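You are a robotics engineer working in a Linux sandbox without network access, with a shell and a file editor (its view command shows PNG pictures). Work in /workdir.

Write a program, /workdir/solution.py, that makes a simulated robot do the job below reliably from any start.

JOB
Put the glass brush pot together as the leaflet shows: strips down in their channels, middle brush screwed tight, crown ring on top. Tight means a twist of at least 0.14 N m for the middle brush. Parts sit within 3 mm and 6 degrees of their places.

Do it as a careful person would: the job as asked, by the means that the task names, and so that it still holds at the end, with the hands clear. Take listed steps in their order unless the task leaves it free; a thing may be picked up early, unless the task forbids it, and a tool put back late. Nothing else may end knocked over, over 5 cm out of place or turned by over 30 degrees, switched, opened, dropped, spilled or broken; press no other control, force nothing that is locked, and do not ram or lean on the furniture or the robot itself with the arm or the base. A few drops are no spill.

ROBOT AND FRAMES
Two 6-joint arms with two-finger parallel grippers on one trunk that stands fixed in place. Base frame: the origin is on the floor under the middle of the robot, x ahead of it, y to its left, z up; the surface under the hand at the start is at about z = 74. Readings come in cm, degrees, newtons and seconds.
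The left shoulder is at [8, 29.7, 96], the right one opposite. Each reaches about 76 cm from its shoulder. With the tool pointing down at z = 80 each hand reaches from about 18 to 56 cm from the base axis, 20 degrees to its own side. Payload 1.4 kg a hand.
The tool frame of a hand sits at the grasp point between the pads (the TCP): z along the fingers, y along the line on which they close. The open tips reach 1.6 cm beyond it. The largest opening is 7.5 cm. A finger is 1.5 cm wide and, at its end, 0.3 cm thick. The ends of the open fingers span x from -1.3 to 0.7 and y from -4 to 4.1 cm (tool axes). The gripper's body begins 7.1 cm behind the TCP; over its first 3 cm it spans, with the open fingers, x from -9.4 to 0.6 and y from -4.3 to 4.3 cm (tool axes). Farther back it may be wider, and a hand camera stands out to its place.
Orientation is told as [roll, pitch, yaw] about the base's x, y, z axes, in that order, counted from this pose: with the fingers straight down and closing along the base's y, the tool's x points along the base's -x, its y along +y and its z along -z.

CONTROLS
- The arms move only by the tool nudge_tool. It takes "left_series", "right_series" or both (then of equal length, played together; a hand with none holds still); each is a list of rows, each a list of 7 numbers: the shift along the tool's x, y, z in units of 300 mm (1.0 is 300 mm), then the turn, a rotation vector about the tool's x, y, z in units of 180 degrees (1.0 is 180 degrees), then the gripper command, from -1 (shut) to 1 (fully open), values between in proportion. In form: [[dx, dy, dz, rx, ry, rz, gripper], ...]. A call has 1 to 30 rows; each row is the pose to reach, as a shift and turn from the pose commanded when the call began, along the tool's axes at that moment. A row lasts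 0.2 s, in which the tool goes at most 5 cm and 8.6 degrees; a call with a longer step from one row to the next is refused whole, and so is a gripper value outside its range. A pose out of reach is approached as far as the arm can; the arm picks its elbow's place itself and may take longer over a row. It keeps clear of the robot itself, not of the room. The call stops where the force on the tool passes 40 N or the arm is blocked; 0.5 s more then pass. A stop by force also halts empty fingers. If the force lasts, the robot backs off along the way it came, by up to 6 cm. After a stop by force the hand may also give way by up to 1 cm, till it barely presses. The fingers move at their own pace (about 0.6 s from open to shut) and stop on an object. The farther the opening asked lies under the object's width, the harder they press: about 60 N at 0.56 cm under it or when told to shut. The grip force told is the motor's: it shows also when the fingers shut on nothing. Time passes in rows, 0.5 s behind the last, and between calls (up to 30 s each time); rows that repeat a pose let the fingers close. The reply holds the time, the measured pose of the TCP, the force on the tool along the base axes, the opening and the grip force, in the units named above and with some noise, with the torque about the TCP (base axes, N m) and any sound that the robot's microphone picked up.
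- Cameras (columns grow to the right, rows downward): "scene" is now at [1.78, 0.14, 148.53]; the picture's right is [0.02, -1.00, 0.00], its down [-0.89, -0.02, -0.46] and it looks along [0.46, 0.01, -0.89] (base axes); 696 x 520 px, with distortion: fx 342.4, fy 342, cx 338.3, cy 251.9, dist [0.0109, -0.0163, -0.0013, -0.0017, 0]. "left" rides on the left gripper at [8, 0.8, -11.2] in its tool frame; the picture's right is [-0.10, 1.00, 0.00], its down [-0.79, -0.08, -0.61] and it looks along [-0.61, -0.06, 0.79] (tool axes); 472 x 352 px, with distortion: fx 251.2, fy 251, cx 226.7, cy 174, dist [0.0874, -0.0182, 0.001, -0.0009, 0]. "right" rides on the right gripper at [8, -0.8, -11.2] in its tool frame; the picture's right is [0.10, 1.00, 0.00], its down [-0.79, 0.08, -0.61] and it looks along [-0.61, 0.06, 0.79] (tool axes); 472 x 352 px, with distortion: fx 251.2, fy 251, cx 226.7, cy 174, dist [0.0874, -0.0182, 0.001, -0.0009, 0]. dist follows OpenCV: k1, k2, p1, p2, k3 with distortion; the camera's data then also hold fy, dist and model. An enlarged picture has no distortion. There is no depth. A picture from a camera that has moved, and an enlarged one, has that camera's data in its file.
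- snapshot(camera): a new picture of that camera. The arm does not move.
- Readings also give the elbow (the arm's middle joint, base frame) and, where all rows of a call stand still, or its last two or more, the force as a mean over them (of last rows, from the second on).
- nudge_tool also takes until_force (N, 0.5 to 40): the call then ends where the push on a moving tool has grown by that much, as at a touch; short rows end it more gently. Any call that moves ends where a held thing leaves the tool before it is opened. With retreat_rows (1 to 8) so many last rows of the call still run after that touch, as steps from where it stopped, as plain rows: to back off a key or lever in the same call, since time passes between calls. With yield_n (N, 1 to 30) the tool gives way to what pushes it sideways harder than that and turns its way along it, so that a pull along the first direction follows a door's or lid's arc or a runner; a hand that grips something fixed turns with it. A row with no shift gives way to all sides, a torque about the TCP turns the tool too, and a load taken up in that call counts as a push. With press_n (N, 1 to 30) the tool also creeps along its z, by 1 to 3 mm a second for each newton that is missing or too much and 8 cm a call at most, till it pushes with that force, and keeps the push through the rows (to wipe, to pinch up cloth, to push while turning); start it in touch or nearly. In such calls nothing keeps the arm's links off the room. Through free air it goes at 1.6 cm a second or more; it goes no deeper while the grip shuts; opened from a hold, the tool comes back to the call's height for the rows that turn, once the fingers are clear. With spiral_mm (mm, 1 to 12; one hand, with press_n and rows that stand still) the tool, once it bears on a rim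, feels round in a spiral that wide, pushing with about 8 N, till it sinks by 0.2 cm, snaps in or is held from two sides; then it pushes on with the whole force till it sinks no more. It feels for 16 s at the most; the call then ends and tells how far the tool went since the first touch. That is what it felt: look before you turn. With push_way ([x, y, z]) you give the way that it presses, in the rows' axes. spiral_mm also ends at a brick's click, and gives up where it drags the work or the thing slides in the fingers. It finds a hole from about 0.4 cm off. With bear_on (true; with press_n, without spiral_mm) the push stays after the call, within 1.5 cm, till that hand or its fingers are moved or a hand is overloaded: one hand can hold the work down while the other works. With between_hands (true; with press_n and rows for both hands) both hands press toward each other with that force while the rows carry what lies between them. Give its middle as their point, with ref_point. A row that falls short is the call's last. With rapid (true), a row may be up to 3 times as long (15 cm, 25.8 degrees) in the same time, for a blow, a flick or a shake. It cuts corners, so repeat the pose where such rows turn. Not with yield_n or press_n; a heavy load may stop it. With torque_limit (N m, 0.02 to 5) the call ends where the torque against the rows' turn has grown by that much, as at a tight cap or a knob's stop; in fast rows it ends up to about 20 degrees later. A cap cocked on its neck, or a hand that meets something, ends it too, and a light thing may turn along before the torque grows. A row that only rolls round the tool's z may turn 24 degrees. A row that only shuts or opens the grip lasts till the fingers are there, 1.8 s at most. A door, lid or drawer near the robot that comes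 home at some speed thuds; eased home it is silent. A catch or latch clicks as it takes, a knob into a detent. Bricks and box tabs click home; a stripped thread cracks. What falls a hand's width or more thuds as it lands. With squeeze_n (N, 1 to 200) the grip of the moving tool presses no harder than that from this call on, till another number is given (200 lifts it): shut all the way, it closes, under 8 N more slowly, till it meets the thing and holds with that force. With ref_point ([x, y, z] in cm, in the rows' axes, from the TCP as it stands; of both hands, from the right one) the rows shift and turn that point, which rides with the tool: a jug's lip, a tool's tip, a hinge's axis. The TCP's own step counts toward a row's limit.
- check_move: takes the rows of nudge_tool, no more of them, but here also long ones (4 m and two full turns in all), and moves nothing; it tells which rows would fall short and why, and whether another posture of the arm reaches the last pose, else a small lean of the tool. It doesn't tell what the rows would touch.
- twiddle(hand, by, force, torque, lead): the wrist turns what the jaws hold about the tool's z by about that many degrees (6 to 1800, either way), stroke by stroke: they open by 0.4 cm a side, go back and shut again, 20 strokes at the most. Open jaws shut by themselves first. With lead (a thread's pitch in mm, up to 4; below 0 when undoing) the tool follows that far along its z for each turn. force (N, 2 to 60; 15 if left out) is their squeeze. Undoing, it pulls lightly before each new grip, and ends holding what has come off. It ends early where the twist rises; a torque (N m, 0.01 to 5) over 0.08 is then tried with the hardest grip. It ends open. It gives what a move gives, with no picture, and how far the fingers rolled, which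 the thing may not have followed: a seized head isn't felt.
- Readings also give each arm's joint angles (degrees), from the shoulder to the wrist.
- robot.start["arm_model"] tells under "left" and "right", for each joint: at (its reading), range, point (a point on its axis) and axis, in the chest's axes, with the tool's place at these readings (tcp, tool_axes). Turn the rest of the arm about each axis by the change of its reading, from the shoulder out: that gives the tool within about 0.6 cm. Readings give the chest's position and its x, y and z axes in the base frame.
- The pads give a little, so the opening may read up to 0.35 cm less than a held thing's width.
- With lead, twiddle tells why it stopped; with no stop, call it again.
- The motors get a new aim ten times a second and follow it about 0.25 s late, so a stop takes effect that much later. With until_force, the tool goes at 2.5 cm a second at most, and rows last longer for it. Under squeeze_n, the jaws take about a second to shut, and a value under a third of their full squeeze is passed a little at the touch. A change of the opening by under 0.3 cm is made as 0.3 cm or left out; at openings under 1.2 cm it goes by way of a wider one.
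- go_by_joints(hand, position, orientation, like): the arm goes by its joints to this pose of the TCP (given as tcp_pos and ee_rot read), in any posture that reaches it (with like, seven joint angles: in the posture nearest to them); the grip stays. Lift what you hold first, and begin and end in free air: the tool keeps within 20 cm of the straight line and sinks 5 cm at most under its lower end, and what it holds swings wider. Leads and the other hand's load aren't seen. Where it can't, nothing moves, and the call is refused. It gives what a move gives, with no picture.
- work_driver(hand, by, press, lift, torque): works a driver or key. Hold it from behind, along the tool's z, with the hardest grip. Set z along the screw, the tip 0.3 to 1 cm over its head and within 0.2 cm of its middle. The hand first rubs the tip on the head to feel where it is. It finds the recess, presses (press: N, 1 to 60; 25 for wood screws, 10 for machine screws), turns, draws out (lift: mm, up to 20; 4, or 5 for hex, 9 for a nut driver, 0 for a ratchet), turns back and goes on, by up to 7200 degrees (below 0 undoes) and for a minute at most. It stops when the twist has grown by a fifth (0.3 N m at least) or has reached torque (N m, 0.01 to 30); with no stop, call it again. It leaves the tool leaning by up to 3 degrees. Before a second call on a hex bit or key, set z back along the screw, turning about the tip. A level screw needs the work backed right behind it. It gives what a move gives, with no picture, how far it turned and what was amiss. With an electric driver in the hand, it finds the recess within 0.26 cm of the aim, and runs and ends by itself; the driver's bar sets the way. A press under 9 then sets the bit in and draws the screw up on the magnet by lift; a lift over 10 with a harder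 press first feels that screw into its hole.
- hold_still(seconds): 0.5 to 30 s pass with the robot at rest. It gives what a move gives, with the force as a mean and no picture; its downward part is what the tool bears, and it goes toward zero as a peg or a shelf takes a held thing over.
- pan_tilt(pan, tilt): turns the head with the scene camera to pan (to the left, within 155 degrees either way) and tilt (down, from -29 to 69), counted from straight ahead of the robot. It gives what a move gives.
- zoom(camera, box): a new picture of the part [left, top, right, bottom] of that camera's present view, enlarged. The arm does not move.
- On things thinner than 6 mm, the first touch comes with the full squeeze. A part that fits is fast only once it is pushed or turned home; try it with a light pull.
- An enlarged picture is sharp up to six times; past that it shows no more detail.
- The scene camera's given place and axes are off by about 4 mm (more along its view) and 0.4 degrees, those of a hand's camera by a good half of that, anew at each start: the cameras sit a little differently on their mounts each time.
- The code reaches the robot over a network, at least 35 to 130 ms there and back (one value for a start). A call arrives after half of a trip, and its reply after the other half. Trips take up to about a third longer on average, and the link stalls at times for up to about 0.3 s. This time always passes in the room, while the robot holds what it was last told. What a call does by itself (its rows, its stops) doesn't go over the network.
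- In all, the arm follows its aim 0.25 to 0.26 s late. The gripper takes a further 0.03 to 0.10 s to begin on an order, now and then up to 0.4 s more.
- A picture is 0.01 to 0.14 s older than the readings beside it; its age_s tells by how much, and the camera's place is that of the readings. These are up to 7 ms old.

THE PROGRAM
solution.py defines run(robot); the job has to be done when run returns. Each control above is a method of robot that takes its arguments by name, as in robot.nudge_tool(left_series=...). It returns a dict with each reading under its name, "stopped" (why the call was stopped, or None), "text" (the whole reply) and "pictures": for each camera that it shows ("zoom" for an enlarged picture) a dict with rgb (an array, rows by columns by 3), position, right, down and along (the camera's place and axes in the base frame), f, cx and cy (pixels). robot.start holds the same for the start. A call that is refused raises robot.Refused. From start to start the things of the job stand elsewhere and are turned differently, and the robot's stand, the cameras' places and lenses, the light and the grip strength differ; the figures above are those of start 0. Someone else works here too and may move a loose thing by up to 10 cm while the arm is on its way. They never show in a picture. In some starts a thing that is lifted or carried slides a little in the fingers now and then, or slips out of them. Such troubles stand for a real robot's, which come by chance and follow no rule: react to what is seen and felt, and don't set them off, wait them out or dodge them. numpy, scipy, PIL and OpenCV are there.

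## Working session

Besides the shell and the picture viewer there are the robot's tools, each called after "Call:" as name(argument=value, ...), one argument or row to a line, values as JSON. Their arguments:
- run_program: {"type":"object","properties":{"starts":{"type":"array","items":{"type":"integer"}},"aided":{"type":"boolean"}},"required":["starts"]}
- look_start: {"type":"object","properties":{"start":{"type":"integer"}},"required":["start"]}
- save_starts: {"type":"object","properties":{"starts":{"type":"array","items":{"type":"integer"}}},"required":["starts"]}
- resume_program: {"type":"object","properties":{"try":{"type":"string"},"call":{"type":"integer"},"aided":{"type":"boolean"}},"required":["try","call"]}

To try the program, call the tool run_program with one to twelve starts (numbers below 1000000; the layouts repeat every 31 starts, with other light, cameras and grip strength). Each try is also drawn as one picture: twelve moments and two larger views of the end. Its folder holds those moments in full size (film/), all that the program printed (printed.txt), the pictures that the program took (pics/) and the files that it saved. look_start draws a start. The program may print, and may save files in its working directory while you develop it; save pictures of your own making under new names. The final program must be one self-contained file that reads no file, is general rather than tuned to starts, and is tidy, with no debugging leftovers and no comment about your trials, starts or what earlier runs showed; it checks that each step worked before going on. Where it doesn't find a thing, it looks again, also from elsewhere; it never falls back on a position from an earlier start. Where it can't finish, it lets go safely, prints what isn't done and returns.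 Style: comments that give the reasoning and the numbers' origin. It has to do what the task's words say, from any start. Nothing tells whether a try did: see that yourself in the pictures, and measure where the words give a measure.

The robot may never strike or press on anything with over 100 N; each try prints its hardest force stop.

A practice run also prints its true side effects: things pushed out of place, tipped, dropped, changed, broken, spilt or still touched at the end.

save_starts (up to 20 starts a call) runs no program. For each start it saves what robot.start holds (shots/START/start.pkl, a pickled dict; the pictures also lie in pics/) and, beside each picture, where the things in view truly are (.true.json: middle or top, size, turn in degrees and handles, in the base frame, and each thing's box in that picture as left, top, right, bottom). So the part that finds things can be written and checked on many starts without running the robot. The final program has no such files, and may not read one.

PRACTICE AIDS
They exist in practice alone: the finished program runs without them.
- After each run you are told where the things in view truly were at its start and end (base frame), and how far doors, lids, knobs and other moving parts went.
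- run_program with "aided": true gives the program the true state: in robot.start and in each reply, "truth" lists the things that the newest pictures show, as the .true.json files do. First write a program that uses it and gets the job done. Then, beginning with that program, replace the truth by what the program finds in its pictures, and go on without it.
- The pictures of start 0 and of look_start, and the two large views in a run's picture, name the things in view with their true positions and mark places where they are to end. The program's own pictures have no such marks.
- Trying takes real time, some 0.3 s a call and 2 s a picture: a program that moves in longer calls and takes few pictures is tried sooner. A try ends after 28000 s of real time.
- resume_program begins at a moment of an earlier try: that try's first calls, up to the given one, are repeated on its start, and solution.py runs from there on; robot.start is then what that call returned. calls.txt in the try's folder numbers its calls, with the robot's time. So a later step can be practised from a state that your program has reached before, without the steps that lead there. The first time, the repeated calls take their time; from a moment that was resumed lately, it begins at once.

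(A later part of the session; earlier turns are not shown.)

Call:
run_program(
  starts=[3,12,2,16],
  aided=true,
)

```text
start 3: the program ran to its end; ended at 390 s after 244 calls; force stops 0; side effects: none; picture: runs/015_start3/film.png
truly, at the start (base frame, cm): brush pot middle [47.1, 0.8, 82.1], turned 101.0 degrees; brush strip middle [31.5, 50.7, 75.1], turned -179.0 degrees; brush strip middle [60.8, 24.5, 76.2], turned 64.0 degrees; brush strip middle [49.3, 27.7, 75.9], turned -72.0 degrees; brush strip middle [48.0, 15.0, 75.7], turned -4.0 degrees; brush strip middle [36.3, 32.6, 75.5], turned 20.0 degrees; brush strip middle [46.1, 32.9, 75.5], turned -46.0 degrees; crown ring middle [50.8, -26.9, 75.9], turned -88.0 degrees; middle brush middle [26.4, -26.7, 76.5], turned 170.0 degrees; ring tray middle [46.7, -25.5, 76.7], turned -88.0 degrees; strip tray middle [45.6, 31.9, 76.2], turned -82.0 degrees
truly, at the end (base frame, cm): brush pot middle [46.8, 0.4, 82.1], turned 95.0 degrees; brush strip middle [31.5, 50.7, 75.1], turned -179.0 degrees; brush strip middle [60.8, 24.5, 76.2], turned 64.0 degrees; brush strip middle [49.3, 27.7, 75.9], turned -72.0 degrees; brush strip middle [48.0, 15.0, 75.7], turned -4.0 degrees; brush strip middle [36.3, 32.6, 75.5], turned 20.0 degrees; brush strip middle [46.1, 32.9, 75.5], turned -46.0 degrees; crown ring middle [50.8, -26.9, 75.9], turned -88.0 degrees; middle brush middle [46.8, 0.4, 83.5], turned 169.0 degrees; strip tray middle [45.6, 31.9, 76.2], turned -82.0 degrees
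Setback: the middle brush isn't where it was.
Setback: the middle brush missed its place.
Setback: the hand was stopped as it turned the knob (stopped in row 23 (right hand): the held thing left the tool; the commanded pose is now the measured one).
Not done: strips down in their channels; middle brush on its post; middle brush tight; crown ring on top.

start 12: the program ran to its end; ended at 426 s after 276 calls; force stops 0; side effects: none; picture: runs/015_start12/film.png
truly, at the start (base frame, cm): brush pot middle [59.8, -6.8, 82.1], turned 55.0 degrees; brush strip middle [38.0, 29.5, 75.1], turned -177.0 degrees; brush strip middle [56.1, 28.6, 75.5], turned -27.0 degrees; brush strip middle [59.8, 14.1, 76.5], turned 17.0 degrees; brush strip middle [43.6, 21.3, 75.5], turned -18.0 degrees; brush strip middle [71.9, 37.0, 75.6], turned -22.0 degrees; brush strip middle [38.2, 9.8, 75.1], turned 14.0 degrees; crown ring middle [57.7, -41.6, 75.9], turned -40.0 degrees; middle brush middle [36.8, -38.1, 76.5], turned 168.0 degrees; strip tray middle [54.7, 23.4, 76.2], turned -89.0 degrees
truly, at the end (base frame, cm): brush pot middle [64.3, -13.4, 82.1], turned -77.0 degrees; brush strip middle [38.0, 29.5, 75.1], turned -177.0 degrees; brush strip middle [56.1, 28.6, 75.5], turned -27.0 degrees; brush strip middle [59.8, 14.1, 76.5], turned 17.0 degrees; brush strip middle [43.6, 21.3, 75.5], turned -18.0 degrees; brush strip middle [71.9, 37.0, 75.6], turned -22.0 degrees; brush strip middle [38.2, 9.8, 75.1], turned 14.0 degrees; crown ring middle [57.7, -41.6, 75.9], turned -40.0 degrees; middle brush middle [64.3, -13.4, 83.5], turned -10.0 degrees; ring tray middle [55.2, -43.7, 76.7], turned -93.0 degrees
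Setback: the right arm is held back.
Not done: strips down in their channels; middle brush on its post; middle brush tight; crown ring on top.

start 2: the program ran to its end; ended at 321 s after 198 calls; force stops 0; side effects: none; picture: runs/015_start2/film.png
truly, at the start (base frame, cm): brush pot middle [52.2, -20.4, 82.1], turned -88.0 degrees; brush strip middle [69.7, 9.6, 75.8], turned 83.0 degrees; brush strip middle [55.9, 27.4, 75.1], turned 82.0 degrees; brush strip middle [45.2, -0.5, 75.1], turned 69.0 degrees; brush strip middle [37.5, 14.1, 75.5], turned -14.0 degrees; brush strip middle [60.6, -6.0, 75.7], turned -14.0 degrees; brush strip middle [55.3, 16.8, 76.1], turned -113.0 degrees; crown ring middle [49.4, -49.7, 75.9], turned -99.0 degrees; middle brush middle [36.6, -37.8, 82.1], turned -80.0 degrees; strip tray middle [48.5, 14.0, 76.2], turned -102.0 degrees
truly, at the end (base frame, cm): brush pot middle [52.1, -20.4, 82.1], turned -89.0 degrees; brush strip middle [69.7, 9.6, 75.8], turned 83.0 degrees; brush strip middle [55.9, 27.4, 75.1], turned 82.0 degrees; brush strip middle [45.2, -0.5, 75.1], turned 69.0 degrees; brush strip middle [37.5, 14.1, 75.5], turned -14.0 degrees; brush strip middle [60.6, -6.0, 75.7], turned -14.0 degrees; brush strip middle [55.3, 16.8, 76.1], turned -113.0 degrees; crown ring middle [49.4, -49.7, 75.9], turned -99.0 degrees; middle brush middle [52.1, -20.4, 83.5], turned -38.0 degrees; ring tray middle [45.7, -47.6, 76.7], turned -99.0 degrees
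Setback: the hand was stopped as it turned the knob (stopped in row 21 (right hand): the held thing left the tool; the commanded pose is now the measured one).
Not done: strips down in their channels; middle brush on its post; middle brush tight; crown ring on top.

start 16: the program ran to its end; ended at 422 s after 295 calls; force stops 0; side effects: none; picture: runs/015_start16/film.png
truly, at the start (base frame, cm): brush pot middle [57.8, -6.0, 82.1], turned 119.0 degrees; brush strip middle [54.6, 26.5, 75.5], turned 11.0 degrees; brush strip middle [70.9, 34.2, 75.1], turned 13.0 degrees; brush strip middle [55.9, 10.4, 75.1], turned 10.0 degrees; brush strip middle [37.5, 29.4, 75.1], turned 178.0 degrees; brush strip middle [64.0, 32.6, 76.1], turned 7.0 degrees; brush strip middle [43.3, 15.6, 75.6], turned 93.0 degrees; crown ring middle [55.1, -37.4, 75.9], turned -105.0 degrees; middle brush middle [44.0, -26.7, 82.1], turned -105.0 degrees; ring tray middle [51.6, -34.9, 76.7], turned -105.0 degrees; strip tray middle [53.5, 29.0, 76.2], turned -90.0 degrees
truly, at the end (base frame, cm): brush pot middle [57.6, -6.3, 82.1], turned 114.0 degrees; brush strip middle [54.6, 26.5, 75.5], turned 11.0 degrees; brush strip middle [70.9, 34.2, 75.1], turned 13.0 degrees; brush strip middle [55.9, 10.4, 75.1], turned 10.0 degrees; brush strip middle [37.5, 29.4, 75.1], turned 178.0 degrees; brush strip middle [64.0, 32.6, 76.1], turned 7.0 degrees; brush strip middle [43.3, 15.6, 75.6], turned 93.0 degrees; crown ring middle [55.1, -37.4, 75.9], turned -105.0 degrees; middle brush middle [57.6, -6.3, 83.5], turned -103.0 degrees; ring tray middle [51.6, -34.9, 76.7], turned -105.0 degrees
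Setback: the middle brush doesn't get tight.
Not done: strips down in their channels; middle brush on its post; middle brush tight; crown ring on top.
```

```bash
cd /workdir && for s in 12 16; do echo == $s; grep "stroke\|TIGHT\|PRINT\|SEATS\|!" runs/015_start$s/trace.txt | sed 's/; the commanded.*//; s/{.torque_limit.: /L/' | cut -c1-180 | tail -n +7; done
```

```text
== 12
[133 t196 r363 c22] stroke L0.3} turned 119.63 gap 3.13 T0 [-0.06  0.04 -0.05] T [-0.14 -0.08  0.01] [([59.8, -6.8, 83.7], -114.0, 0)]
[140 t210 r393 c22] stroke L0.3} turned 119.76 gap 3.15 T0 [ 0.09 -0.01 -0.02] T [0.09 0.28 0.16] [([59.8, -6.8, 83.6], 127.0, 0)]
[147 t224 r421 c22] stroke L0.3} turned 119.88 gap 3.08 T0 [-0.02  0.   -0.01] T [ 0.01 -0.13  0.09] [([59.8, -6.8, 83.6], 6.0, 0)]
[153 t237 r446 c22] stroke L0.3} turned 120.13 gap 3.10 T0 [-0.09 -0.04 -0.08] T [ 0.05  0.04 -0.01] [([59.8, -6.8, 83.5], -113.0, 0)]
[160 t251 r473 c22] stroke L0.3} turned 119.48 gap 3.15 T0 [0.11 0.06 0.05] T [0.08 0.05 0.33] [([59.8, -6.8, 83.5], 128.0, 0)]
[167 t262 r487 c22]    ! nudge_tool stopped in row 3 (right hand): the torque grew by the amount asked
[168 t262 r488 c22] stroke L0.3} turned 5.99 gap 3.13 T0 [0.19 0.02 0.01] T [ 0.12  0.02 -0.2 ] [([59.8, -6.8, 83.5], 124.0, 0)]
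[172 t267 r495 c22] SEATS middle brush [] 0.78/72/0.18
[172 t267 r495 c22] TIGHT 0.40
[183 t281 r514 c23]    ! nudge_tool stopped in row 3 (right hand): the torque grew by the amount asked
[184 t281 r516 c23] stroke L0.4} turned 1.63 gap 3.01 T0 [-0.14 -0.01  0.12] T [ 0.38 -0.05 -0.04] [([59.7, -6.9, 83.5], 122.0, 0)]
[188 t287 r524 c23] SEATS middle brush [] 0.74/68/0.12
[188 t287 r524 c23] TIGHT 0.55
[195 t298 r539 c24]    ! nudge_tool stopped in row 3 (right hand): the torque grew by the amount asked
[196 t298 r540 c24] stroke L0.55} turned 0.63 gap 2.99 T0 [ 0.09 -0.08  0.11] T [ 0.42 -0.07 -0.09] [([59.7, -6.9, 83.5], 122.0, 0)]
[200 t304 r547 c24] SEATS middle brush [] 0.86/62/0.08
[200 t304 r547 c24] TIGHT 0.75
[208 t315 r563 c24]    ! nudge_tool stopped in row 3 (right hand): the torque grew by the amount asked
[209 t315 r564 c24] stroke L0.75} turned 2.89 gap 3.01 T0 [ 0.29 -0.08 -0.12] T [ 0.32 -0.02 -0.05] [([59.6, -7.0, 83.5], 121.0, 0)]
[213 t321 r572 c24] SEATS middle brush [] 0.81/58/-0.00
[213 t321 r572 c24] TIGHT 1.00
[222 t333 r590 c25]    ! nudge_tool stopped in row 4 (right hand): the torque grew by the amount asked
[223 t333 r591 c25] stroke L1.0} turned 6.78 gap 2.99 T0 [ 0.09 -0.07  0.16] T [ 0.29 -0.08 -0.1 ] [([59.3, -7.0, 83.5], 117.0, 0)]
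[227 t339 r601 c25] SEATS middle brush [] 0.78/56/-0.26
[227 t339 r601 c25] TIGHT 1.40
[238 t359 r634 c26] stroke L1.4} turned 122.70 gap 2.76 T0 [ 0.02 -0.09 -0.02] T [ 0.07 -0.04  0.45] [([58.8, -7.3, 83.5], 107.0, 0)]
[246 t375 r667 c26] stroke L1.4} turned 122.88 gap 2.81 T0 [ 0.02 -0.11  0.03] T [ 0.1  -0.49  0.37] [([57.4, -5.7, 83.5], 81.0, 0)]
[259 t396 r711 c26] stroke L1.4} turned 126.56 gap 3.06 T0 [0.06 0.23 0.13] T [-0.13  0.08  0.83] [([62.2, -9.0, 83.5], 10.0, 0)]
[271 t414 r752 c26] stroke L1.4} turned 124.99 gap 2.76 T0 [-0.14 -0.32  0.34] T [ 0.78 -0.15  0.48] [([53.9, -10.5, 84.2], -78.0, 5)]
[274 t421 r765 c26] PRINT Setback: the right arm is held back.
[276 t426 r773 c26] PRINT Not done: strips down in their channels; middle brush on its post; middle brush tight; crown ring on top.
== 16
[119 t183 r357 c21] stroke L0.3} turned 120.13 gap 3.13 T0 [0.1 0.  0. ] T [-0.01 -0.01  0.09] [([57.8, -6.0, 83.7], 29.0, 0)]
[127 t197 r384 c21] stroke L0.3} turned 119.85 gap 3.13 T0 [0.15 0.1  0.05] T [ 0.17 -0.11  0.06] [([57.8, -6.0, 83.6], -91.0, 0)]
[135 t213 r416 c22] stroke L0.3} turned 119.97 gap 3.02 T0 [0.19 0.03 0.  ] T [ 0.23 -0.02  0.12] [([57.9, -6.0, 83.6], 150.0, 0)]
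[142 t227 r445 c22] stroke L0.3} turned 119.70 gap 3.13 T0 [-0.06  0.11 -0.03] T [-0.08 -0.06  0.07] [([57.8, -6.0, 83.5], 32.0, 0)]
[149 t243 r474 c22] stroke L0.3} turned 120.08 gap 3.15 T0 [0.04 0.   0.  ] T [ 0.05 -0.15  0.22] [([57.8, -6.0, 83.5], -88.0, 0)]
[155 t253 r488 c22]    ! nudge_tool stopped in row 4 (right hand): the torque grew by the amount asked
[156 t253 r489 c22] stroke L0.3} turned 11.82 gap 3.06 T0 [-0.11  0.13  0.1 ] T [ 0.01 -0.04 -0.1 ] [([57.8, -6.0, 83.5], -98.0, 0)]
[162 t260 r500 c22]    ! nudge_tool stopped in row 4 (right hand): the torque grew by the amount asked
[163 t260 r502 c22] stroke L0.3} turned 8.95 gap 3.02 T0 [-0.19 -0.1  -0.08] T [ 0.12 -0.02 -0.09] [([57.8, -6.0, 83.5], -98.0, 0)]
[167 t266 r511 c22] SEATS middle brush [] 0.76/72/0.16
[167 t266 r511 c22] TIGHT 0.40
[177 t280 r531 c23]    ! nudge_tool stopped in row 3 (right hand): the torque grew by the amount asked
[178 t280 r532 c23] stroke L0.4} turned 7.28 gap 3.01 T0 [ 0.16 -0.08 -0.06] T [ 0.42 -0.01 -0.14] [([57.8, -6.0, 83.5], -97.0, 0)]
[182 t285 r542 c23] SEATS middle brush [] 0.76/72/0.16
[182 t285 r542 c23] TIGHT 0.55
[190 t297 r559 c23]    ! nudge_tool stopped in row 4 (right hand): the torque grew by the amount asked
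[191 t297 r561 c23] stroke L0.55} turned 8.17 gap 3.01 T0 [ 0.09 -0.01  0.11] T [ 0.36 -0.08 -0.13] [([57.8, -6.1, 83.5], -98.0, 0)]
[195 t303 r568 c23] SEATS middle brush [] 0.75/71/0.14
[195 t303 r568 c23] TIGHT 0.75
[203 t316 r586 c24]    ! nudge_tool stopped in row 5 (right hand): the torque grew by the amount asked
[204 t316 r588 c24] stroke L0.75} turned 10.45 gap 3.01 T0 [ 0.05 -0.11 -0.13] T [ 0.22 -0.05 -0.1 ] [([57.7, -6.2, 83.5], -100.0, 0)]
[209 t322 r597 c24]    ! nudge_tool stopped in row 4 (right hand): the torque grew by the amount asked
[210 t322 r598 c24] stroke L0.75} turned 11.52 gap 3.01 T0 [-0.14 -0.14 -0.01] T [ 0.36 -0.12 -0.13] [([57.7, -6.2, 83.5], -101.0, 0)]
[215 t328 r608 c24]    ! nudge_tool stopped in row 4 (right hand): the torque grew by the amount asked
[216 t328 r609 c24] stroke L0.75} turned 12.26 gap 3.01 T0 [-0.12 -0.1  -0.02] T [ 0.33 -0.09 -0.13] [([57.7, -6.2, 83.5], -101.0, 0)]
[221 t335 r619 c24]    ! nudge_tool stopped in row 4 (right hand): the torque grew by the amount asked
[222 t335 r620 c24] stroke L0.75} turned 12.49 gap 3.01 T0 [-0.02 -0.15 -0.17] T [ 0.2  -0.07 -0.07] [([57.7, -6.3, 83.5], -101.0, 0)]
[227 t341 r632 c24]    ! nudge_tool stopped in row 6 (right hand): the torque grew by the amount asked
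[228 t341 r633 c24] stroke L0.75} turned 16.24 gap 3.04 T0 [-0.07  0.07  0.17] T [0.04 0.07 0.06] [([57.7, -6.3, 83.5], -102.0, 0)]
[233 t348 r643 c24]    ! nudge_tool stopped in row 4 (right hand): the torque grew by the amount asked
[234 t348 r645 c24] stroke L0.75} turned 12.77 gap 3.01 T0 [-0.1  -0.35 -0.29] T [ 0.22 -0.12 -0.15] [([57.7, -6.3, 83.5], -102.0, 0)]
[239 t355 r657 c24]    ! nudge_tool stopped in row 4 (right hand): the torque grew by the amount asked
[240 t355 r658 c24] stroke L0.75} turned 12.19 gap 3.01 T0 [-0.04 -0.05 -0.07] T [ 0.37 -0.12 -0.09] [([57.7, -6.3, 83.5], -102.0, 0)]
[245 t362 r671 c25]    ! nudge_tool stopped in row 4 (right hand): the torque grew by the amount asked
[246 t362 r672 c25] stroke L0.75} turned 12.74 gap 3.01 T0 [-0.1  -0.12 -0.1 ] T [ 0.18 -0.09 -0.17] [([57.7, -6.3, 83.5], -101.0, 0)]
[251 t370 r684 c25]    ! nudge_tool stopped in row 4 (right hand): the torque grew by the amount asked
[252 t370 r685 c25] stroke L0.75} turned 12.05 gap 3.01 T0 [ 0.01 -0.1   0.  ] T [ 0.35 -0.11 -0.1 ] [([57.6, -6.3, 83.5], -101.0, 0)]
[257 t377 r697 c25]    ! nudge_tool stopped in row 4 (right hand): the torque grew by the amount asked
[258 t377 r699 c25] stroke L0.75} turned 13.44 gap 3.02 T0 [-0.08 -0.34 -0.22] T [ 0.17 -0.03 -0.14] [([57.6, -6.3, 83.5], -101.0, 0)]
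[263 t384 r709 c25]    ! nudge_tool stopped in row 4 (right hand): the torque grew by the amount asked
[264 t384 r710 c25] stroke L0.75} turned 13.20 gap 3.01 T0 [-0.05 -0.15 -0.02] T [ 0.23 -0.09  0.  ] [([57.6, -6.3, 83.5], -102.0, 0)]
[269 t391 r723 c25]    ! nudge_tool stopped in row 5 (right hand): the torque grew by the amount asked
[270 t391 r724 c25] stroke L0.75} turned 13.19 gap 3.01 T0 [ 0.02 -0.09 -0.15] T [ 0.26 -0.13 -0.12] [([57.6, -6.3, 83.5], -102.0, 0)]
[275 t398 r737 c25]    ! nudge_tool stopped in row 4 (right hand): the torque grew by the amount asked
[276 t398 r739 c25] stroke L0.75} turned 12.91 gap 3.01 T0 [ 0.   -0.22 -0.08] T [ 0.39 -0.1  -0.1 ] [([57.6, -6.3, 83.5], -102.0, 0)]
[281 t405 r751 c25]    ! nudge_tool stopped in row 5 (right hand): the torque grew by the amount asked
[282 t405 r752 c25] stroke L0.75} turned 13.52 gap 3.01 T0 [-0.04 -0.12 -0.14] T [ 0.22 -0.09 -0.15] [([57.6, -6.3, 83.5], -102.0, 0)]
[287 t412 r765 c25]    ! nudge_tool stopped in row 5 (right hand): the torque grew by the amount asked
[288 t412 r766 c25] stroke L0.75} turned 13.71 gap 3.01 T0 [-0.01 -0.07 -0.16] T [ 0.2  -0.11 -0.1 ] [([57.6, -6.3, 83.5], -103.0, 0)]
[292 t416 r773 c25] PRINT Setback: the middle brush doesn't get tight.
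[295 t422 r781 c25] PRINT Not done: strips down in their channels; middle brush on its post; middle brush tight; crown ring on top.
```

```bash
cd /workdir && for s in 3 2; do echo == $s; grep "stroke\|TIGHT\|PRINT\|SEATS\|!\|held off" runs/015_start$s/trace.txt | sed 's/; the commanded.*//; s/{.torque_limit.: /L/' | cut -c1-150 | grep -v "L0.3} turned 1[12]"; done;  for s in 12 16; do grep "held off" runs/015_start$s/trace.txt; done
```

```text
== 3
[46 t63 r119 c14] SEATS middle brush [0] 0.01/1/0.18
[49 t67 r129 c15] PRINT Setback: the middle brush isn't where it was.
[51 t71 r133 c16] SEATS middle brush [0] 0.01/1/0.23
[70 t100 r190 c22]   held off seat [-0.14  0.21 16.99] [-0.  -1.8  0.7] vs truth [-0.12  0.13  0.29]
[74 t105 r205 c24]   held off seat [-0.13  0.19 16.94] [ 0.2 -1.6  1.3] vs truth [-0.07  0.09  0.24]
[78 t109 r213 c25]   held off seat [ 0.04  0.14 14.98] [0.2 0.1 0.3] vs truth [0.03 0.12 0.28]
[82 t113 r223 c25]   held off seat [ 0.4  0.6 12.5] [ 2.1 -1.3 -0.2] vs truth [0.17 0.45 0.2 ]
[82 t113 r223 c25] PRINT Setback: the middle brush missed its place.
[90 t127 r251 c28]   held off seat [-0.27 -0.57 17.09] [-1.6  1.4 -1. ] vs truth [-0.06  0.06  0.18]
[94 t132 r264 c31]   held off seat [-0.3  -0.64 17.07] [-2.1  1.5 -1.5] vs truth [-0.05  0.06  0.16]
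[97 t135 r271 c31]   held off seat [ 0.03 -0.17 14.97] [-0.3 -0.1 -0.1] vs truth [0.02 0.1  0.17]
[101 t138 r279 c32]   held off seat [ 0.07 -0.04 14.95] [-0.1 -0.5  0.1] vs truth [0.03 0.1  0.25]
[105 t142 r287 c32]   held off seat [-0.06 -0.07 12.25] [ 0.2  0.3 -1.4] vs truth [-0.    0.06  0.14]
[111 t154 r308 c33] SEATS middle brush [] 0.74/73/0.59
[177 t289 r544 c34]    ! nudge_tool stopped in row 4 (right hand): the torque grew by the amount asked
[178 t289 r546 c34] stroke L0.3} turned 9.81 gap 3.13 T0 [ 0.04 -0.1  -0.01] T [ 0.05 -0.05 -0.16] [([47.1, 0.8, 83.5], 177.0, 0)]
[182 t295 r555 c34] SEATS middle brush [] 0.77/73/0.21
[182 t295 r555 c34] TIGHT 0.40
[188 t305 r568 c35]    ! nudge_tool stopped in row 3 (right hand): the torque grew by the amount asked
[189 t305 r569 c35] stroke L0.4} turned 0.94 gap 3.03 T0 [-0.11  0.5   0.21] T [ 0.15 -0.06 -0.01] [([47.1, 0.8, 83.5], 176.0, 0)]
[193 t310 r578 c35] SEATS middle brush [] 0.77/73/0.22
[193 t310 r578 c35] TIGHT 0.55
[201 t322 r593 c35]    ! nudge_tool stopped in row 3 (right hand): the torque grew by the amount asked
[202 t322 r595 c36] stroke L0.55} turned 1.12 gap 3.03 T0 [ 0.05 -0.2   0.03] T [ 0.15 -0.36 -0.04] [([47.1, 0.8, 83.5], 177.0, 0)]
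[207 t330 r604 c36] SEATS middle brush [] 0.78/74/0.21
[207 t330 r604 c36] TIGHT 0.75
[214 t341 r621 c36]    ! nudge_tool stopped in row 3 (right hand): the torque grew by the amount asked
[215 t341 r623 c36] stroke L0.75} turned 2.00 gap 3.06 T0 [-0.08  0.22  0.09] T [ 0.11 -0.01 -0.04] [([47.1, 0.7, 83.5], 177.0, 0)]
[219 t347 r630 c37] SEATS middle brush [] 0.77/73/0.21
[219 t347 r630 c37] TIGHT 1.00
[226 t358 r646 c37]    ! nudge_tool stopped in row 4 (right hand): the torque grew by the amount asked
[227 t358 r648 c37] stroke L1.0} turned 2.62 gap 3.06 T0 [ 0.18 -0.27 -0.06] T [ 0.09 -0.02 -0.07] [([47.1, 0.7, 83.5], 179.0, 0)]
[231 t364 r656 c37] SEATS middle brush [] 0.77/73/0.21
[231 t364 r656 c37] TIGHT 1.40
[239 t383 r688 c38]    ! nudge_tool stopped in row 23 (right hand): the held thing left the tool
[240 t383 r689 c38] stroke L1.4} turned 121.42 gap 0.00 T0 [0.03 0.12 0.09] T [ 0.04 -0.09 -0.04] [([46.8, 0.4, 83.5], 169.0, 0)]
[240 t383 r689 c38] PRINT Setback: the hand was stopped as it turned the knob (stopped in row 23 (right hand): the held thing left the tool
[244 t390 r699 c38] PRINT Not done: strips down in their channels; middle brush on its post; middle brush tight; crown ring on top.
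== 2
[47 t64 r119 c13] SEATS middle brush [0] 0.07/7/1.15
[62 t85 r164 c17]   held off seat [ 0.25 -0.9  16.75] [-6.3 -3.2  0.6] vs truth [ 0.05 -0.12  0.19]
[67 t91 r182 c18]   held off seat [ 0.38 -0.79 16.76] [-6.  -3.6  0.8] vs truth [ 0.1  -0.04  0.2 ]
[73 t96 r195 c19]   held off seat [ 0.07  0.07 14.88] [ 0.1 -0.1 -0.2] vs truth [ 0.14 -0.03  0.18]
[77 t100 r204 c19]   held off seat [ 0.11 -0.02 12.39] [-0.1 -0.3  0.3] vs truth [0.16 0.02 0.19]
[84 t114 r225 c19] SEATS middle brush [] 0.71/70/0.52
[150 t246 r466 c21]    ! nudge_tool stopped in row 3 (right hand): the torque grew by the amount asked
[151 t246 r467 c21] stroke L0.3} turned 6.34 gap 3.08 T0 [-0.04  0.24 -0.02] T [-0.03 -0.08 -0.07] [([52.2, -20.4, 83.5], -37.0, 0)]
[155 t252 r475 c21] SEATS middle brush [] 0.76/72/0.15
[155 t252 r475 c21] TIGHT 0.40
[161 t262 r488 c21]    ! nudge_tool stopped in row 3 (right hand): the torque grew by the amount asked
[162 t262 r490 c21] stroke L0.4} turned 0.64 gap 3.01 T0 [ 0.09 -0.51 -0.12] T [ 0.01 -0.5  -0.1 ] [([52.2, -20.4, 83.5], -35.0, 0)]
[166 t268 r497 c21] SEATS middle brush [] 0.75/71/0.15
[166 t268 r497 c22] TIGHT 0.55
[172 t278 r509 c22]    ! nudge_tool stopped in row 4 (right hand): the torque grew by the amount asked
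[173 t278 r511 c22] stroke L0.55} turned 1.96 gap 3.04 T0 [-0.07  0.38  0.05] T [-0.11 -0.25 -0.06] [([52.2, -20.4, 83.5], -34.0, 0)]
[177 t283 r520 c22] SEATS middle brush [] 0.77/73/0.15
[177 t283 r520 c22] TIGHT 0.75
[183 t294 r534 c23]    ! nudge_tool stopped in row 4 (right hand): the torque grew by the amount asked
[184 t294 r536 c23] stroke L0.75} turned 4.13 gap 3.05 T0 [ 0.02 -0.22 -0.07] T [ 0.09 -0.01  0.01] [([52.2, -20.4, 83.5], -35.0, 0)]
[188 t299 r545 c23] SEATS middle brush [] 0.73/69/0.14
[188 t299 r545 c23] TIGHT 1.00
[194 t316 r570 c23]    ! nudge_tool stopped in row 21 (right hand): the held thing left the tool
[195 t316 r572 c23] stroke L1.0} turned 115.00 gap 0.00 T0 [0.06 0.02 0.08] T [-0.07 -0.11 -0.02] [([52.1, -20.4, 83.5], -38.0, 0)]
[195 t316 r572 c23] PRINT Setback: the hand was stopped as it turned the knob (stopped in row 21 (right hand): the held thing left the tool
[198 t321 r578 c23] PRINT Not done: strips down in their channels; middle brush on its post; middle brush tight; crown ring on top.
[69 t90 r169 c17]   held off seat [-0.64  0.16 16.26] [-0.6  0.2 -0.1] vs truth [-0.06  0.06  0.26]
[75 t98 r188 c19]   held off seat [-0.59  0.11 16.24] [-0.6  0.  -0.3] vs truth [-0.01  0.02  0.24]
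[80 t101 r198 c19]   held off seat [ 0.22  0.03 15.03] [ 0.2 -0.6  0.1] vs truth [0.03 0.07 0.23]
[84 t104 r205 c20]   held off seat [ 0.   -0.04 14.93] [-0.1  0.2  0.2] vs truth [0.04 0.08 0.23]
[88 t108 r213 c20]   held off seat [ 0.21  0.1  12.82] [0.1 0.5 0.5] vs truth [0.21 0.3  0.22]
[64 t83 r167 c18]   held off seat [ 0.3  -0.17 16.23] [-1.7 -0.4 -0.2] vs truth [-0.16  0.12  0.22]
[70 t90 r187 c20]   held off seat [ 0.36 -0.18 16.28] [-1.8 -0.8 -0.2] vs truth [-0.16  0.03  0.28]
[73 t93 r193 c20]   held off seat [-0.1  -0.08 15.23] [-0.5 -0.2 -0.4] vs truth [-0.08  0.07  0.23]
[77 t97 r204 c20]   held off seat [ 0.01 -0.   12.5 ] [0.6 0.2 0.2] vs truth [-0.    0.09  0.2 ]
```

```bash
cd /workdir && wc -l src/*.py dev/*.py && cat mk.sh && cat src/a_geometry.py src/b_arm.py
```

```text
   182 src/a_geometry.py
   173 src/b_arm.py
   407 src/c_vision.py
   221 src/d_parts.py
   260 src/e_rig.py
   317 src/f_survey.py
   203 src/g_plan.py
   250 src/h_job.py
    87 dev/base0.py
    32 dev/calstudy.py
    31 dev/calstudy2.py
    26 dev/e1.py
    39 dev/e2.py
    12 dev/e3.py
    13 dev/e4.py
     7 dev/e5.py
     8 dev/e6.py
    51 dev/e7.py
     7 dev/e8.py
    11 dev/e9.py
     6 dev/ed.py
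    70 dev/fake.py
    44 dev/fit0.py
    27 dev/lib.py
    12 dev/plot.py
    19 dev/recal.py
    17 dev/t_find.py
    15 dev/t_fric.py
    19 dev/t_loc.py
    18 dev/t_loc2.py
    37 dev/t_plan.py
    34 dev/t_shape.py
    31 dev/t_strips.py
    46 dev/tools.py
   115 dev/wrap.py
  2847 total
#!/bin/bash
cat src/[a-z]_*.py "$@" > solution.py; python -c "import solution"
"""Put the glass brush pot together: six strips, the middle brush, the crown ring.

The arms are soft and their readings are off by degrees, while a strip has half a millimetre
of play in its channel. So everything rests on sight: models of the parts are fitted to the
edges in enlarged pictures, the pot (stuck to the table) serves as the target on which cameras
and arms are calibrated, and each part is lined up over its place with two cameras at once.

Lengths are in cm and angles in degrees, poses are 4 x 4 matrices in the base frame, and a
twist is a small change of a pose along its own axes: three shifts (cm), three turns (rad).
"""
import cv2
import numpy as np
from scipy.linalg import block_diag
from scipy.optimize import least_squares, linear_sum_assignment
from scipy.sparse.csgraph import dijkstra
from scipy.spatial import ConvexHull
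from scipy.spatial.transform import Rotation

X, Y, Z = 0, 1, 2
UP = np.array([0.0, 0.0, 1.0])
TABLE = 74.0


class Setback(Exception):
    """A step went wrong in a way that a fresh look and another attempt may mend."""


# ---------------------------------------------------------------- poses (all work on stacks)

def shift(x=0.0, y=0.0, z=0.0):
    place = np.stack(np.broadcast_arrays(x, y, z), -1)
    pose = np.tile(np.eye(4), place.shape[:-1] + (1, 1))
    pose[..., :3, 3] = place
    return pose


def spin(axis, degrees):
    angle = np.radians(degrees)
    pose = np.tile(np.eye(4), np.shape(angle) + (1, 1))
    i, j = (axis + 1) % 3, (axis + 2) % 3
    pose[..., i, i] = pose[..., j, j] = np.cos(angle)
    pose[..., j, i] = np.sin(angle)
    pose[..., i, j] = -np.sin(angle)
    return pose


def frame(axes, place):
    pose = shift(*np.moveaxis(np.asarray(place, float), -1, 0))
    pose[..., :3, :3] = axes
    return pose


def inverse(pose):
    axes = np.swapaxes(pose[..., :3, :3], -1, -2)
    return frame(axes, -(axes @ pose[..., :3, 3:])[..., 0])


def placed(pose, points):
    """The n x 3 points as each pose of the stack carries them."""
    return np.asarray(points) @ np.swapaxes(pose[..., :3, :3], -1, -2) + pose[..., None, :3, 3]


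def from_twist(twist):
    return frame(Rotation.from_rotvec(twist[..., 3:].reshape(-1, 3)).as_matrix().reshape(twist.shape[:-1] + (3, 3)),
                 twist[..., :3])


def to_twist(pose):
    return np.concatenate([pose[..., :3, 3], Rotation.from_matrix(pose[..., :3, :3]).as_rotvec()], -1)


def between(a, b, shares):
    """Poses on the straight way from a to b."""
    return a @ from_twist(np.multiply.outer(shares, to_twist(inverse(a) @ b)))


def distance(a, b):
    """How far two poses are apart, in cm and in degrees."""
    step = inverse(a) @ b
    cosine = (np.trace(step[..., :3, :3], axis1=-2, axis2=-1) - 1) / 2
    return length(step[..., :3, 3]), np.degrees(np.arccos(np.clip(cosine, -1, 1)))


def length(vectors):
    return np.linalg.norm(vectors, axis=-1)


def unit(vectors):
    return vectors / np.maximum(length(vectors), 1e-9)[..., None]


def spread(cm, degrees):
    """Covariance of a twist from its standard deviations (one number or one per axis each)."""
    return np.diag(np.r_[np.broadcast_to(cm, 3), np.radians(np.broadcast_to(degrees, 3))] ** 2)


def carried(covariance, pose):
    """A twist's covariance, told along the axes of a frame in which its own frame has this pose."""
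    adjoint = np.zeros((6, 6))
    adjoint[:3, :3] = adjoint[3:, 3:] = pose[:3, :3]
    adjoint[:3, 3:] = np.cross(pose[:3, 3], pose[:3, :3].T).T
    return adjoint @ covariance @ adjoint.T


def beads(start, end, radius, count):
    """A row of equal balls (x, y, z, radius): the stuff that moving bodies are modelled of."""
    return np.c_[np.linspace(start, end, count), np.full(count, radius)]


def placed_balls(pose, balls):
    middles = placed(pose, balls[..., :3])
    return np.concatenate([middles, np.broadcast_to(balls[..., 3:], middles.shape[:-1] + (1,))], -1)


def ball_gap(balls, others):
    """Least gap between two (stacks of) sets of balls."""
    a, b = balls[..., :3], others[..., :3]
    square = (a * a).sum(-1)[..., None] + (b * b).sum(-1)[..., None, :] - 2 * a @ np.swapaxes(b, -1, -2)
    return (np.sqrt(np.maximum(square, 0)) - balls[..., 3:] - others[..., None, :, 3]).min((-1, -2))


class Block:
    """A box between two corners; if turned, the tube that it sweeps about z, with x as the radius."""

    def __init__(self, low, high, turned=False, pose=np.eye(4)):
        self.low, self.high, self.turned, self.pose = np.array(low, float), np.array(high, float), turned, pose

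    def at(self, pose):
        return Block(self.low, self.high, self.turned, pose @ self.pose)

    def corners(self):
        if self.turned:
            own = placed(spin(Z, np.arange(0, 360, 15)), [(self.high[X], 0, z) for z in (self.low[Z], self.high[Z])])
        else:
            own = np.stack(np.meshgrid(*zip(self.low, self.high)), -1)
        return placed(self.pose, own.reshape(-1, 3))

    def gap(self, points):
        """Distance from the surface, below zero inside."""
        x, y, z = np.moveaxis((points - self.pose[:3, 3]) @ self.pose[:3, :3], -1, 0)
        axes = ((X, np.sqrt(x * x + y * y)), (Z, z)) if self.turned else ((X, x), (Y, y), (Z, z))
        beyond = [np.maximum(self.low[axis] - value, value - self.high[axis]) for axis, value in axes]
        return np.sqrt(sum(np.maximum(b, 0) ** 2 for b in beyond)) + np.minimum(np.maximum.reduce(beyond), 0)

    def hides(self, points, sights):
        """Does the box lie on the way from the points along their sight lines?"""
        sights = np.where(abs(sights) < 1e-6, 1e-6, sights)
        near, far = (self.low - points) / sights, (self.high - points) / sights
        return np.maximum(np.minimum(near, far).max(-1), 0) < np.maximum(near, far).min(-1)

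    def patches(self, spacing):
        """Bits of the surface: their middles, and their normals with the area as length."""
        size, found = self.high - self.low, []
        counts = np.maximum(np.round(size / spacing), 1).astype(int)
        ticks = [low + (np.arange(n) + 0.5) * span / n for low, span, n in zip(self.low, size, counts)]
        for axis in (X, Z) if self.turned else (X, Y, Z):
            for sign, level in ((-1, self.low[axis]), (1, self.high[axis])):
                grid = np.stack(np.meshgrid(*ticks[:axis], [level], *ticks[axis + 1:]), -1).reshape(-1, 3)
                for point in grid:
                    area = sign * np.eye(3)[axis] * np.prod(np.delete(size / counts, axis))
                    if not self.turned:
                        found.append((point, area))
                    elif point[X] > 0:
                        count = max(6, round(2 * np.pi * point[X] / spacing))
                        turns = spin(Z, np.arange(count) * 360 / count)[:, :3, :3]
                        found += zip(turns @ point, turns @ area * 2 * np.pi * point[X] / count)
        points, areas = map(np.array, zip(*found))
        return placed(self.pose, points), areas @ self.pose[:3, :3].T


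def tube(inner, outer, bottom, top):
    """A solid cylinder has inner = -outer."""
    return Block((inner, -0.5, bottom), (outer, 0.5, top), turned=True)


def room(blocks, balls, floor=TABLE):
    """Least gap between (a stack of) sets of balls and the blocks or the table."""
    middles = balls[..., :3].astype(np.float32)
    gaps = middles[..., 2] - floor
    for block in blocks:
        gaps = np.minimum(gaps, block.gap(middles))
    return (gaps - balls[..., 3]).min(-1)

# ---------------------------------------------------------------- the arms

# Link lengths and joint ranges are those of robot.start["arm_model"], with both arms' angles
# counted the same way round and zero where the upper arm stands upright and the tool points down.
UPPER_ARM, FOREARM, WRIST_DROP = 26.4, (24.5, 0.0, 6.0), 7.4
TOOL_DOWN = np.diag([-1.0, 1.0, -1.0, 1.0])
TCP_FROM_WRIST = np.array([4.4, 0.0, 16.63])
JOINT_LOW = np.array([-100.0, -88.0, -88.0, -178.0, -88.0, -118.0])
JOINT_HIGH = np.array([100.0, 118.0, 85.0, -2.0, 88.0, 118.0])
REACH_PER_DEGREE = np.array([1.0, 0.9, 0.7, 0.5, 0.45, 0.25])  # cm that each joint moves the hand at most
OPEN = 7.5       # largest opening
PLAY = 0.13      # the first joint truly lags its reading by about this much, either way
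FINGERTIP = 1.6  # how far the tips reach beyond the TCP

# The hand as balls, in tool axes, measured on side views of it. A finger is a triangular plate
# with its straight edge at x = 0.65, 0.3 thick at the tip and 2.4 at its root; y counts from its pad.
FINGER = np.vstack([
    beads((0.4, 0.2, 1.35), (-0.3, 0.2, 1.35), 0.25, 3),
    beads((0.4, 0.25, 0.85), (-0.8, 0.25, 0.85), 0.28, 4),
    beads((0.35, 0.3, 0.2), (-1.4, 0.3, 0.2), 0.33, 4),
    beads((0.3, 0.35, -0.55), (-2.1, 0.35, -0.55), 0.4, 4),
    beads((0.2, 0.45, -1.4), (-2.8, 0.45, -1.4), 0.5, 4),
    beads((0.0, 0.7, -2.6), (-3.7, 0.7, -2.6), 0.75, 4),
    beads((-0.3, 1.0, -4.1), (-5.2, 1.0, -4.1), 1.05, 4),
    beads((-0.5, 1.25, -6.3), (-8.5, 1.25, -6.3), 1.4, 5)])
PALM = np.vstack([beads((-0.7, y, -8.3), (-8.3, y, -8.3), 1.55, 4) for y in (-3.0, 0.0, 3.0)] + [
    beads((-4.4, 0, -12.0), (-4.4, 0, -16.0), 3.2, 2),
    beads((-0.5, 0, -12.2), (6.0, 0, -12.2), 1.0, 5),  # the camera's stalk
    [(8.5, 0, -12.2, 2.4), (-8.5, 0, -10.2, 1.8)]])
LINKS = (beads((0, 0, 5), (0, 0, UPPER_ARM), 4.8, 4),
         beads((5, 0, 6), (22, 0, 6), 4.2, 4),
         np.array([(0, 0, 0, 4.6), (4.5, 0, -2.5, 4.0), (5.5, 0, -7.4, 4.4)]))


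def hand_balls(opening):
    finger = FINGER + np.multiply.outer(opening, [[0, 0.5, 0, 0]])
    return np.concatenate([finger, finger * [1, -1, 1, 1], np.broadcast_to(PALM, np.shape(opening) + PALM.shape)], -2)


def own_gap(balls):
    """Gap between an arm's hand and its upper arm and elbow, whose balls are a centimetre too big there."""
    return ball_gap(balls[..., :6, :], balls[..., 11:, :]) + 1


def link_poses(joints):
    """Upper arm, forearm, wrist and tool in the frame of the arm's foot."""
    q = np.moveaxis(joints, -1, 0)
    upper = spin(Z, q[0]) @ shift(x=2.0) @ spin(Y, q[1])
    fore = upper @ shift(z=UPPER_ARM) @ spin(Y, q[2])
    wrist = fore @ shift(*FOREARM) @ spin(Y, q[3])
    tool = wrist @ shift(z=-WRIST_DROP) @ spin(X, q[4]) @ spin(Z, q[5]) @ TOOL_DOWN @ shift(*TCP_FROM_WRIST)
    return upper, fore, wrist, tool


def joints_for(tool):
    """Inverse of link_poses, elbow up (the only posture that the ranges allow); NaN out of reach."""
    x, y, z = np.moveaxis(tool[..., :3, 3] - tool[..., :3, :3] @ TCP_FROM_WRIST, -1, 0)
    swing = np.arctan2(y, x)
    rest = spin(Z, -np.degrees(swing)) @ tool @ TOOL_DOWN
    pitch = (np.arctan2(rest[..., 0, 2], rest[..., 2, 2]) + 4.2) % (2 * np.pi) - 4.2
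    lean = np.arcsin(np.clip(-rest[..., 1, 2], -1, 1))
    roll = np.arctan2(rest[..., 1, 0], rest[..., 1, 1])
    out = np.hypot(x, y) - 2.0 + WRIST_DROP * np.sin(pitch)
    up = z + WRIST_DROP * np.cos(pitch)
    forearm = length(FOREARM)
    cosine = (out ** 2 + up ** 2 - UPPER_ARM ** 2 - forearm ** 2) / (2 * UPPER_ARM * forearm)
    bend = np.arccos(np.where(abs(cosine) < 1, cosine, np.nan))
    shoulder = np.arctan2(out, up) - np.arctan2(forearm * np.sin(bend), UPPER_ARM + forearm * cosine)
    elbow = bend - np.arctan2(FOREARM[0], FOREARM[2])
    return np.degrees(np.stack([swing, shoulder, elbow, pitch - shoulder - elbow, lean, roll], -1))


def joint_room(joints):
    """Degrees left to the nearest end of a range; the stretched elbow (-76) counts as one."""
    room = np.minimum(joints - JOINT_LOW, JOINT_HIGH - joints).min(-1)
    return np.nan_to_num(np.minimum(room, (joints[..., 2] + 76) / 3), nan=-90.0)


class Arm:
    """One arm: what it reads, what it was told, and where it truly is."""

    # What calibration solves for, with the sizes that the robot's description lets one expect:
    # joint zeros, the camera's mount, the arm's foot, sag of the three lifting joints per cm of
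    # lever, and the play in the first joint (the only one that gravity doesn't hold to one side).
    ERRORS = np.r_[0.8, 0.8, 1.0, 3.0, 3.0, 3.5, [0.25] * 3, [0.005] * 3, [0.45] * 3, 0.014, 0.014, 0.006,
                   0.01, 0.01, 0.03, 0.08]

    def __init__(self, name, start):
        self.name = name
        self.side = 1 if name == "left" else -1
        self.foot = shift(6.0, 30.0 * self.side, 96.0)
        self.errors = np.zeros(len(self.ERRORS))
        self.sightings = []
        self.joints = None
        self.play = 0.0                 # -1 .. 1: the side of its play that the first joint lies on
        self.read(start)
        self.aim = self.joints.copy()   # the commanded joints; no reading tells them
        self.opening = OPEN             # commanded
        self.part = self.grasp = None   # the part held, and its pose in the tool's frame
        self.engaged = False            # the fingers are round something, or on their way to it
        self.mount = inverse(self.as_read(self.joints)) @ camera_pose(start["pictures"][name])
        # Swung outward and drawn in, the arm hides nothing of the table from the head.
        self.parked = np.array([50.0 * self.side, -15.0, 10.0, -20.0, 0.0, 0.0])

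    def read(self, reply):
        turn = Rotation.from_euler("xyz", reply[self.name + "_ee_rot"], degrees=True).as_matrix()
        joints = joints_for(inverse(self.foot) @ frame(turn, reply[self.name + "_tcp_pos"]) @ TOOL_DOWN)
        if self.joints is not None:
            self.play = np.clip(self.play + (joints[0] - self.joints[0]) / PLAY, -1, 1)
        self.joints = joints
        self.force = np.array(reply[self.name + "_contact_force"])
        self.torque = np.array(reply[self.name + "_wrist_torque"])
        self.gap = reply[self.name + "_finger_gap"]

    def as_read(self, joints):
        return self.foot @ link_poses(joints)[3]

    def true_joints(self, joints, errors, play):
        true = joints + errors[:6]
        pitch = np.radians(np.cumsum(true[..., 1:4], -1))
        hand = -15 * np.sin(pitch[..., 2])
        fore = hand / 2 + FOREARM[0] * np.cos(pitch[..., 1])
        whole = fore + UPPER_ARM * np.sin(pitch[..., 0])
        true[..., 1:4] += errors[18:21] * np.stack([whole, fore, hand], -1)
        true[..., 0] -= (PLAY + errors[21]) * play
        return true

    def links(self, joints, play=0.0, errors=None):
        errors = self.errors if errors is None else errors
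        foot = self.foot @ from_twist(errors[12:18])
        return [foot @ link for link in link_poses(self.true_joints(joints, errors, play))]

    @property
    def tool(self):
        return self.links(self.joints, self.play)[3]

    def camera(self, joints, play=0.0, errors=None):
        errors = self.errors if errors is None else errors
        return self.links(joints, play, errors)[3] @ self.mount @ from_twist(errors[6:12])

    def solve(self, tool, play=0.0):
        """The joint readings at which the tool truly has this pose."""
        true = joints_for(inverse(self.foot @ from_twist(self.errors[12:18])) @ tool)
        guess = true - self.errors[:6]
        return guess + true - self.true_joints(guess, self.errors, play)

    def balls(self, joints, opening=None, load=None):
        """The arm as balls; load is more balls in the tool's frame."""
        hand = hand_balls(self.gap if opening is None else opening)
        bodies = LINKS + (hand if load is None else np.vstack([hand, load]),)
        return np.concatenate([placed_balls(*pair) for pair in zip(self.links(joints), bodies)], -2)

    @property
    def load(self):
        return None if self.part is None else placed_balls(self.grasp, self.part.balls)

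    def calibrate(self, picture, pot, seen, covariance):
        """Take in one more sighting of the pot by the hand's camera, and solve for the errors anew."""
        # The floor is what this model of the arm leaves unexplained.
        weight = np.linalg.cholesky(np.linalg.inv(covariance + spread(0.05, 0.1))).T
        self.sightings.append((picture.joints, picture.play, inverse(picture.pose) @ seen, weight))
        joints, plays, views, weights = map(np.array, zip(*self.sightings))

        def misfit(scaled):
            miss = to_twist(inverse(pot) @ self.camera(joints, plays, scaled * self.ERRORS) @ views)
            miss = (weights @ miss[..., None])[..., 0]
            # Softened beyond three deviations, so that one false fit can't bend the whole.
            return np.r_[(miss / (1 + (length(miss)[:, None] / 6) ** 2) ** 0.25).ravel(), scaled]

        answer = least_squares(misfit, self.errors / self.ERRORS)
        self.errors = answer.x * self.ERRORS
```

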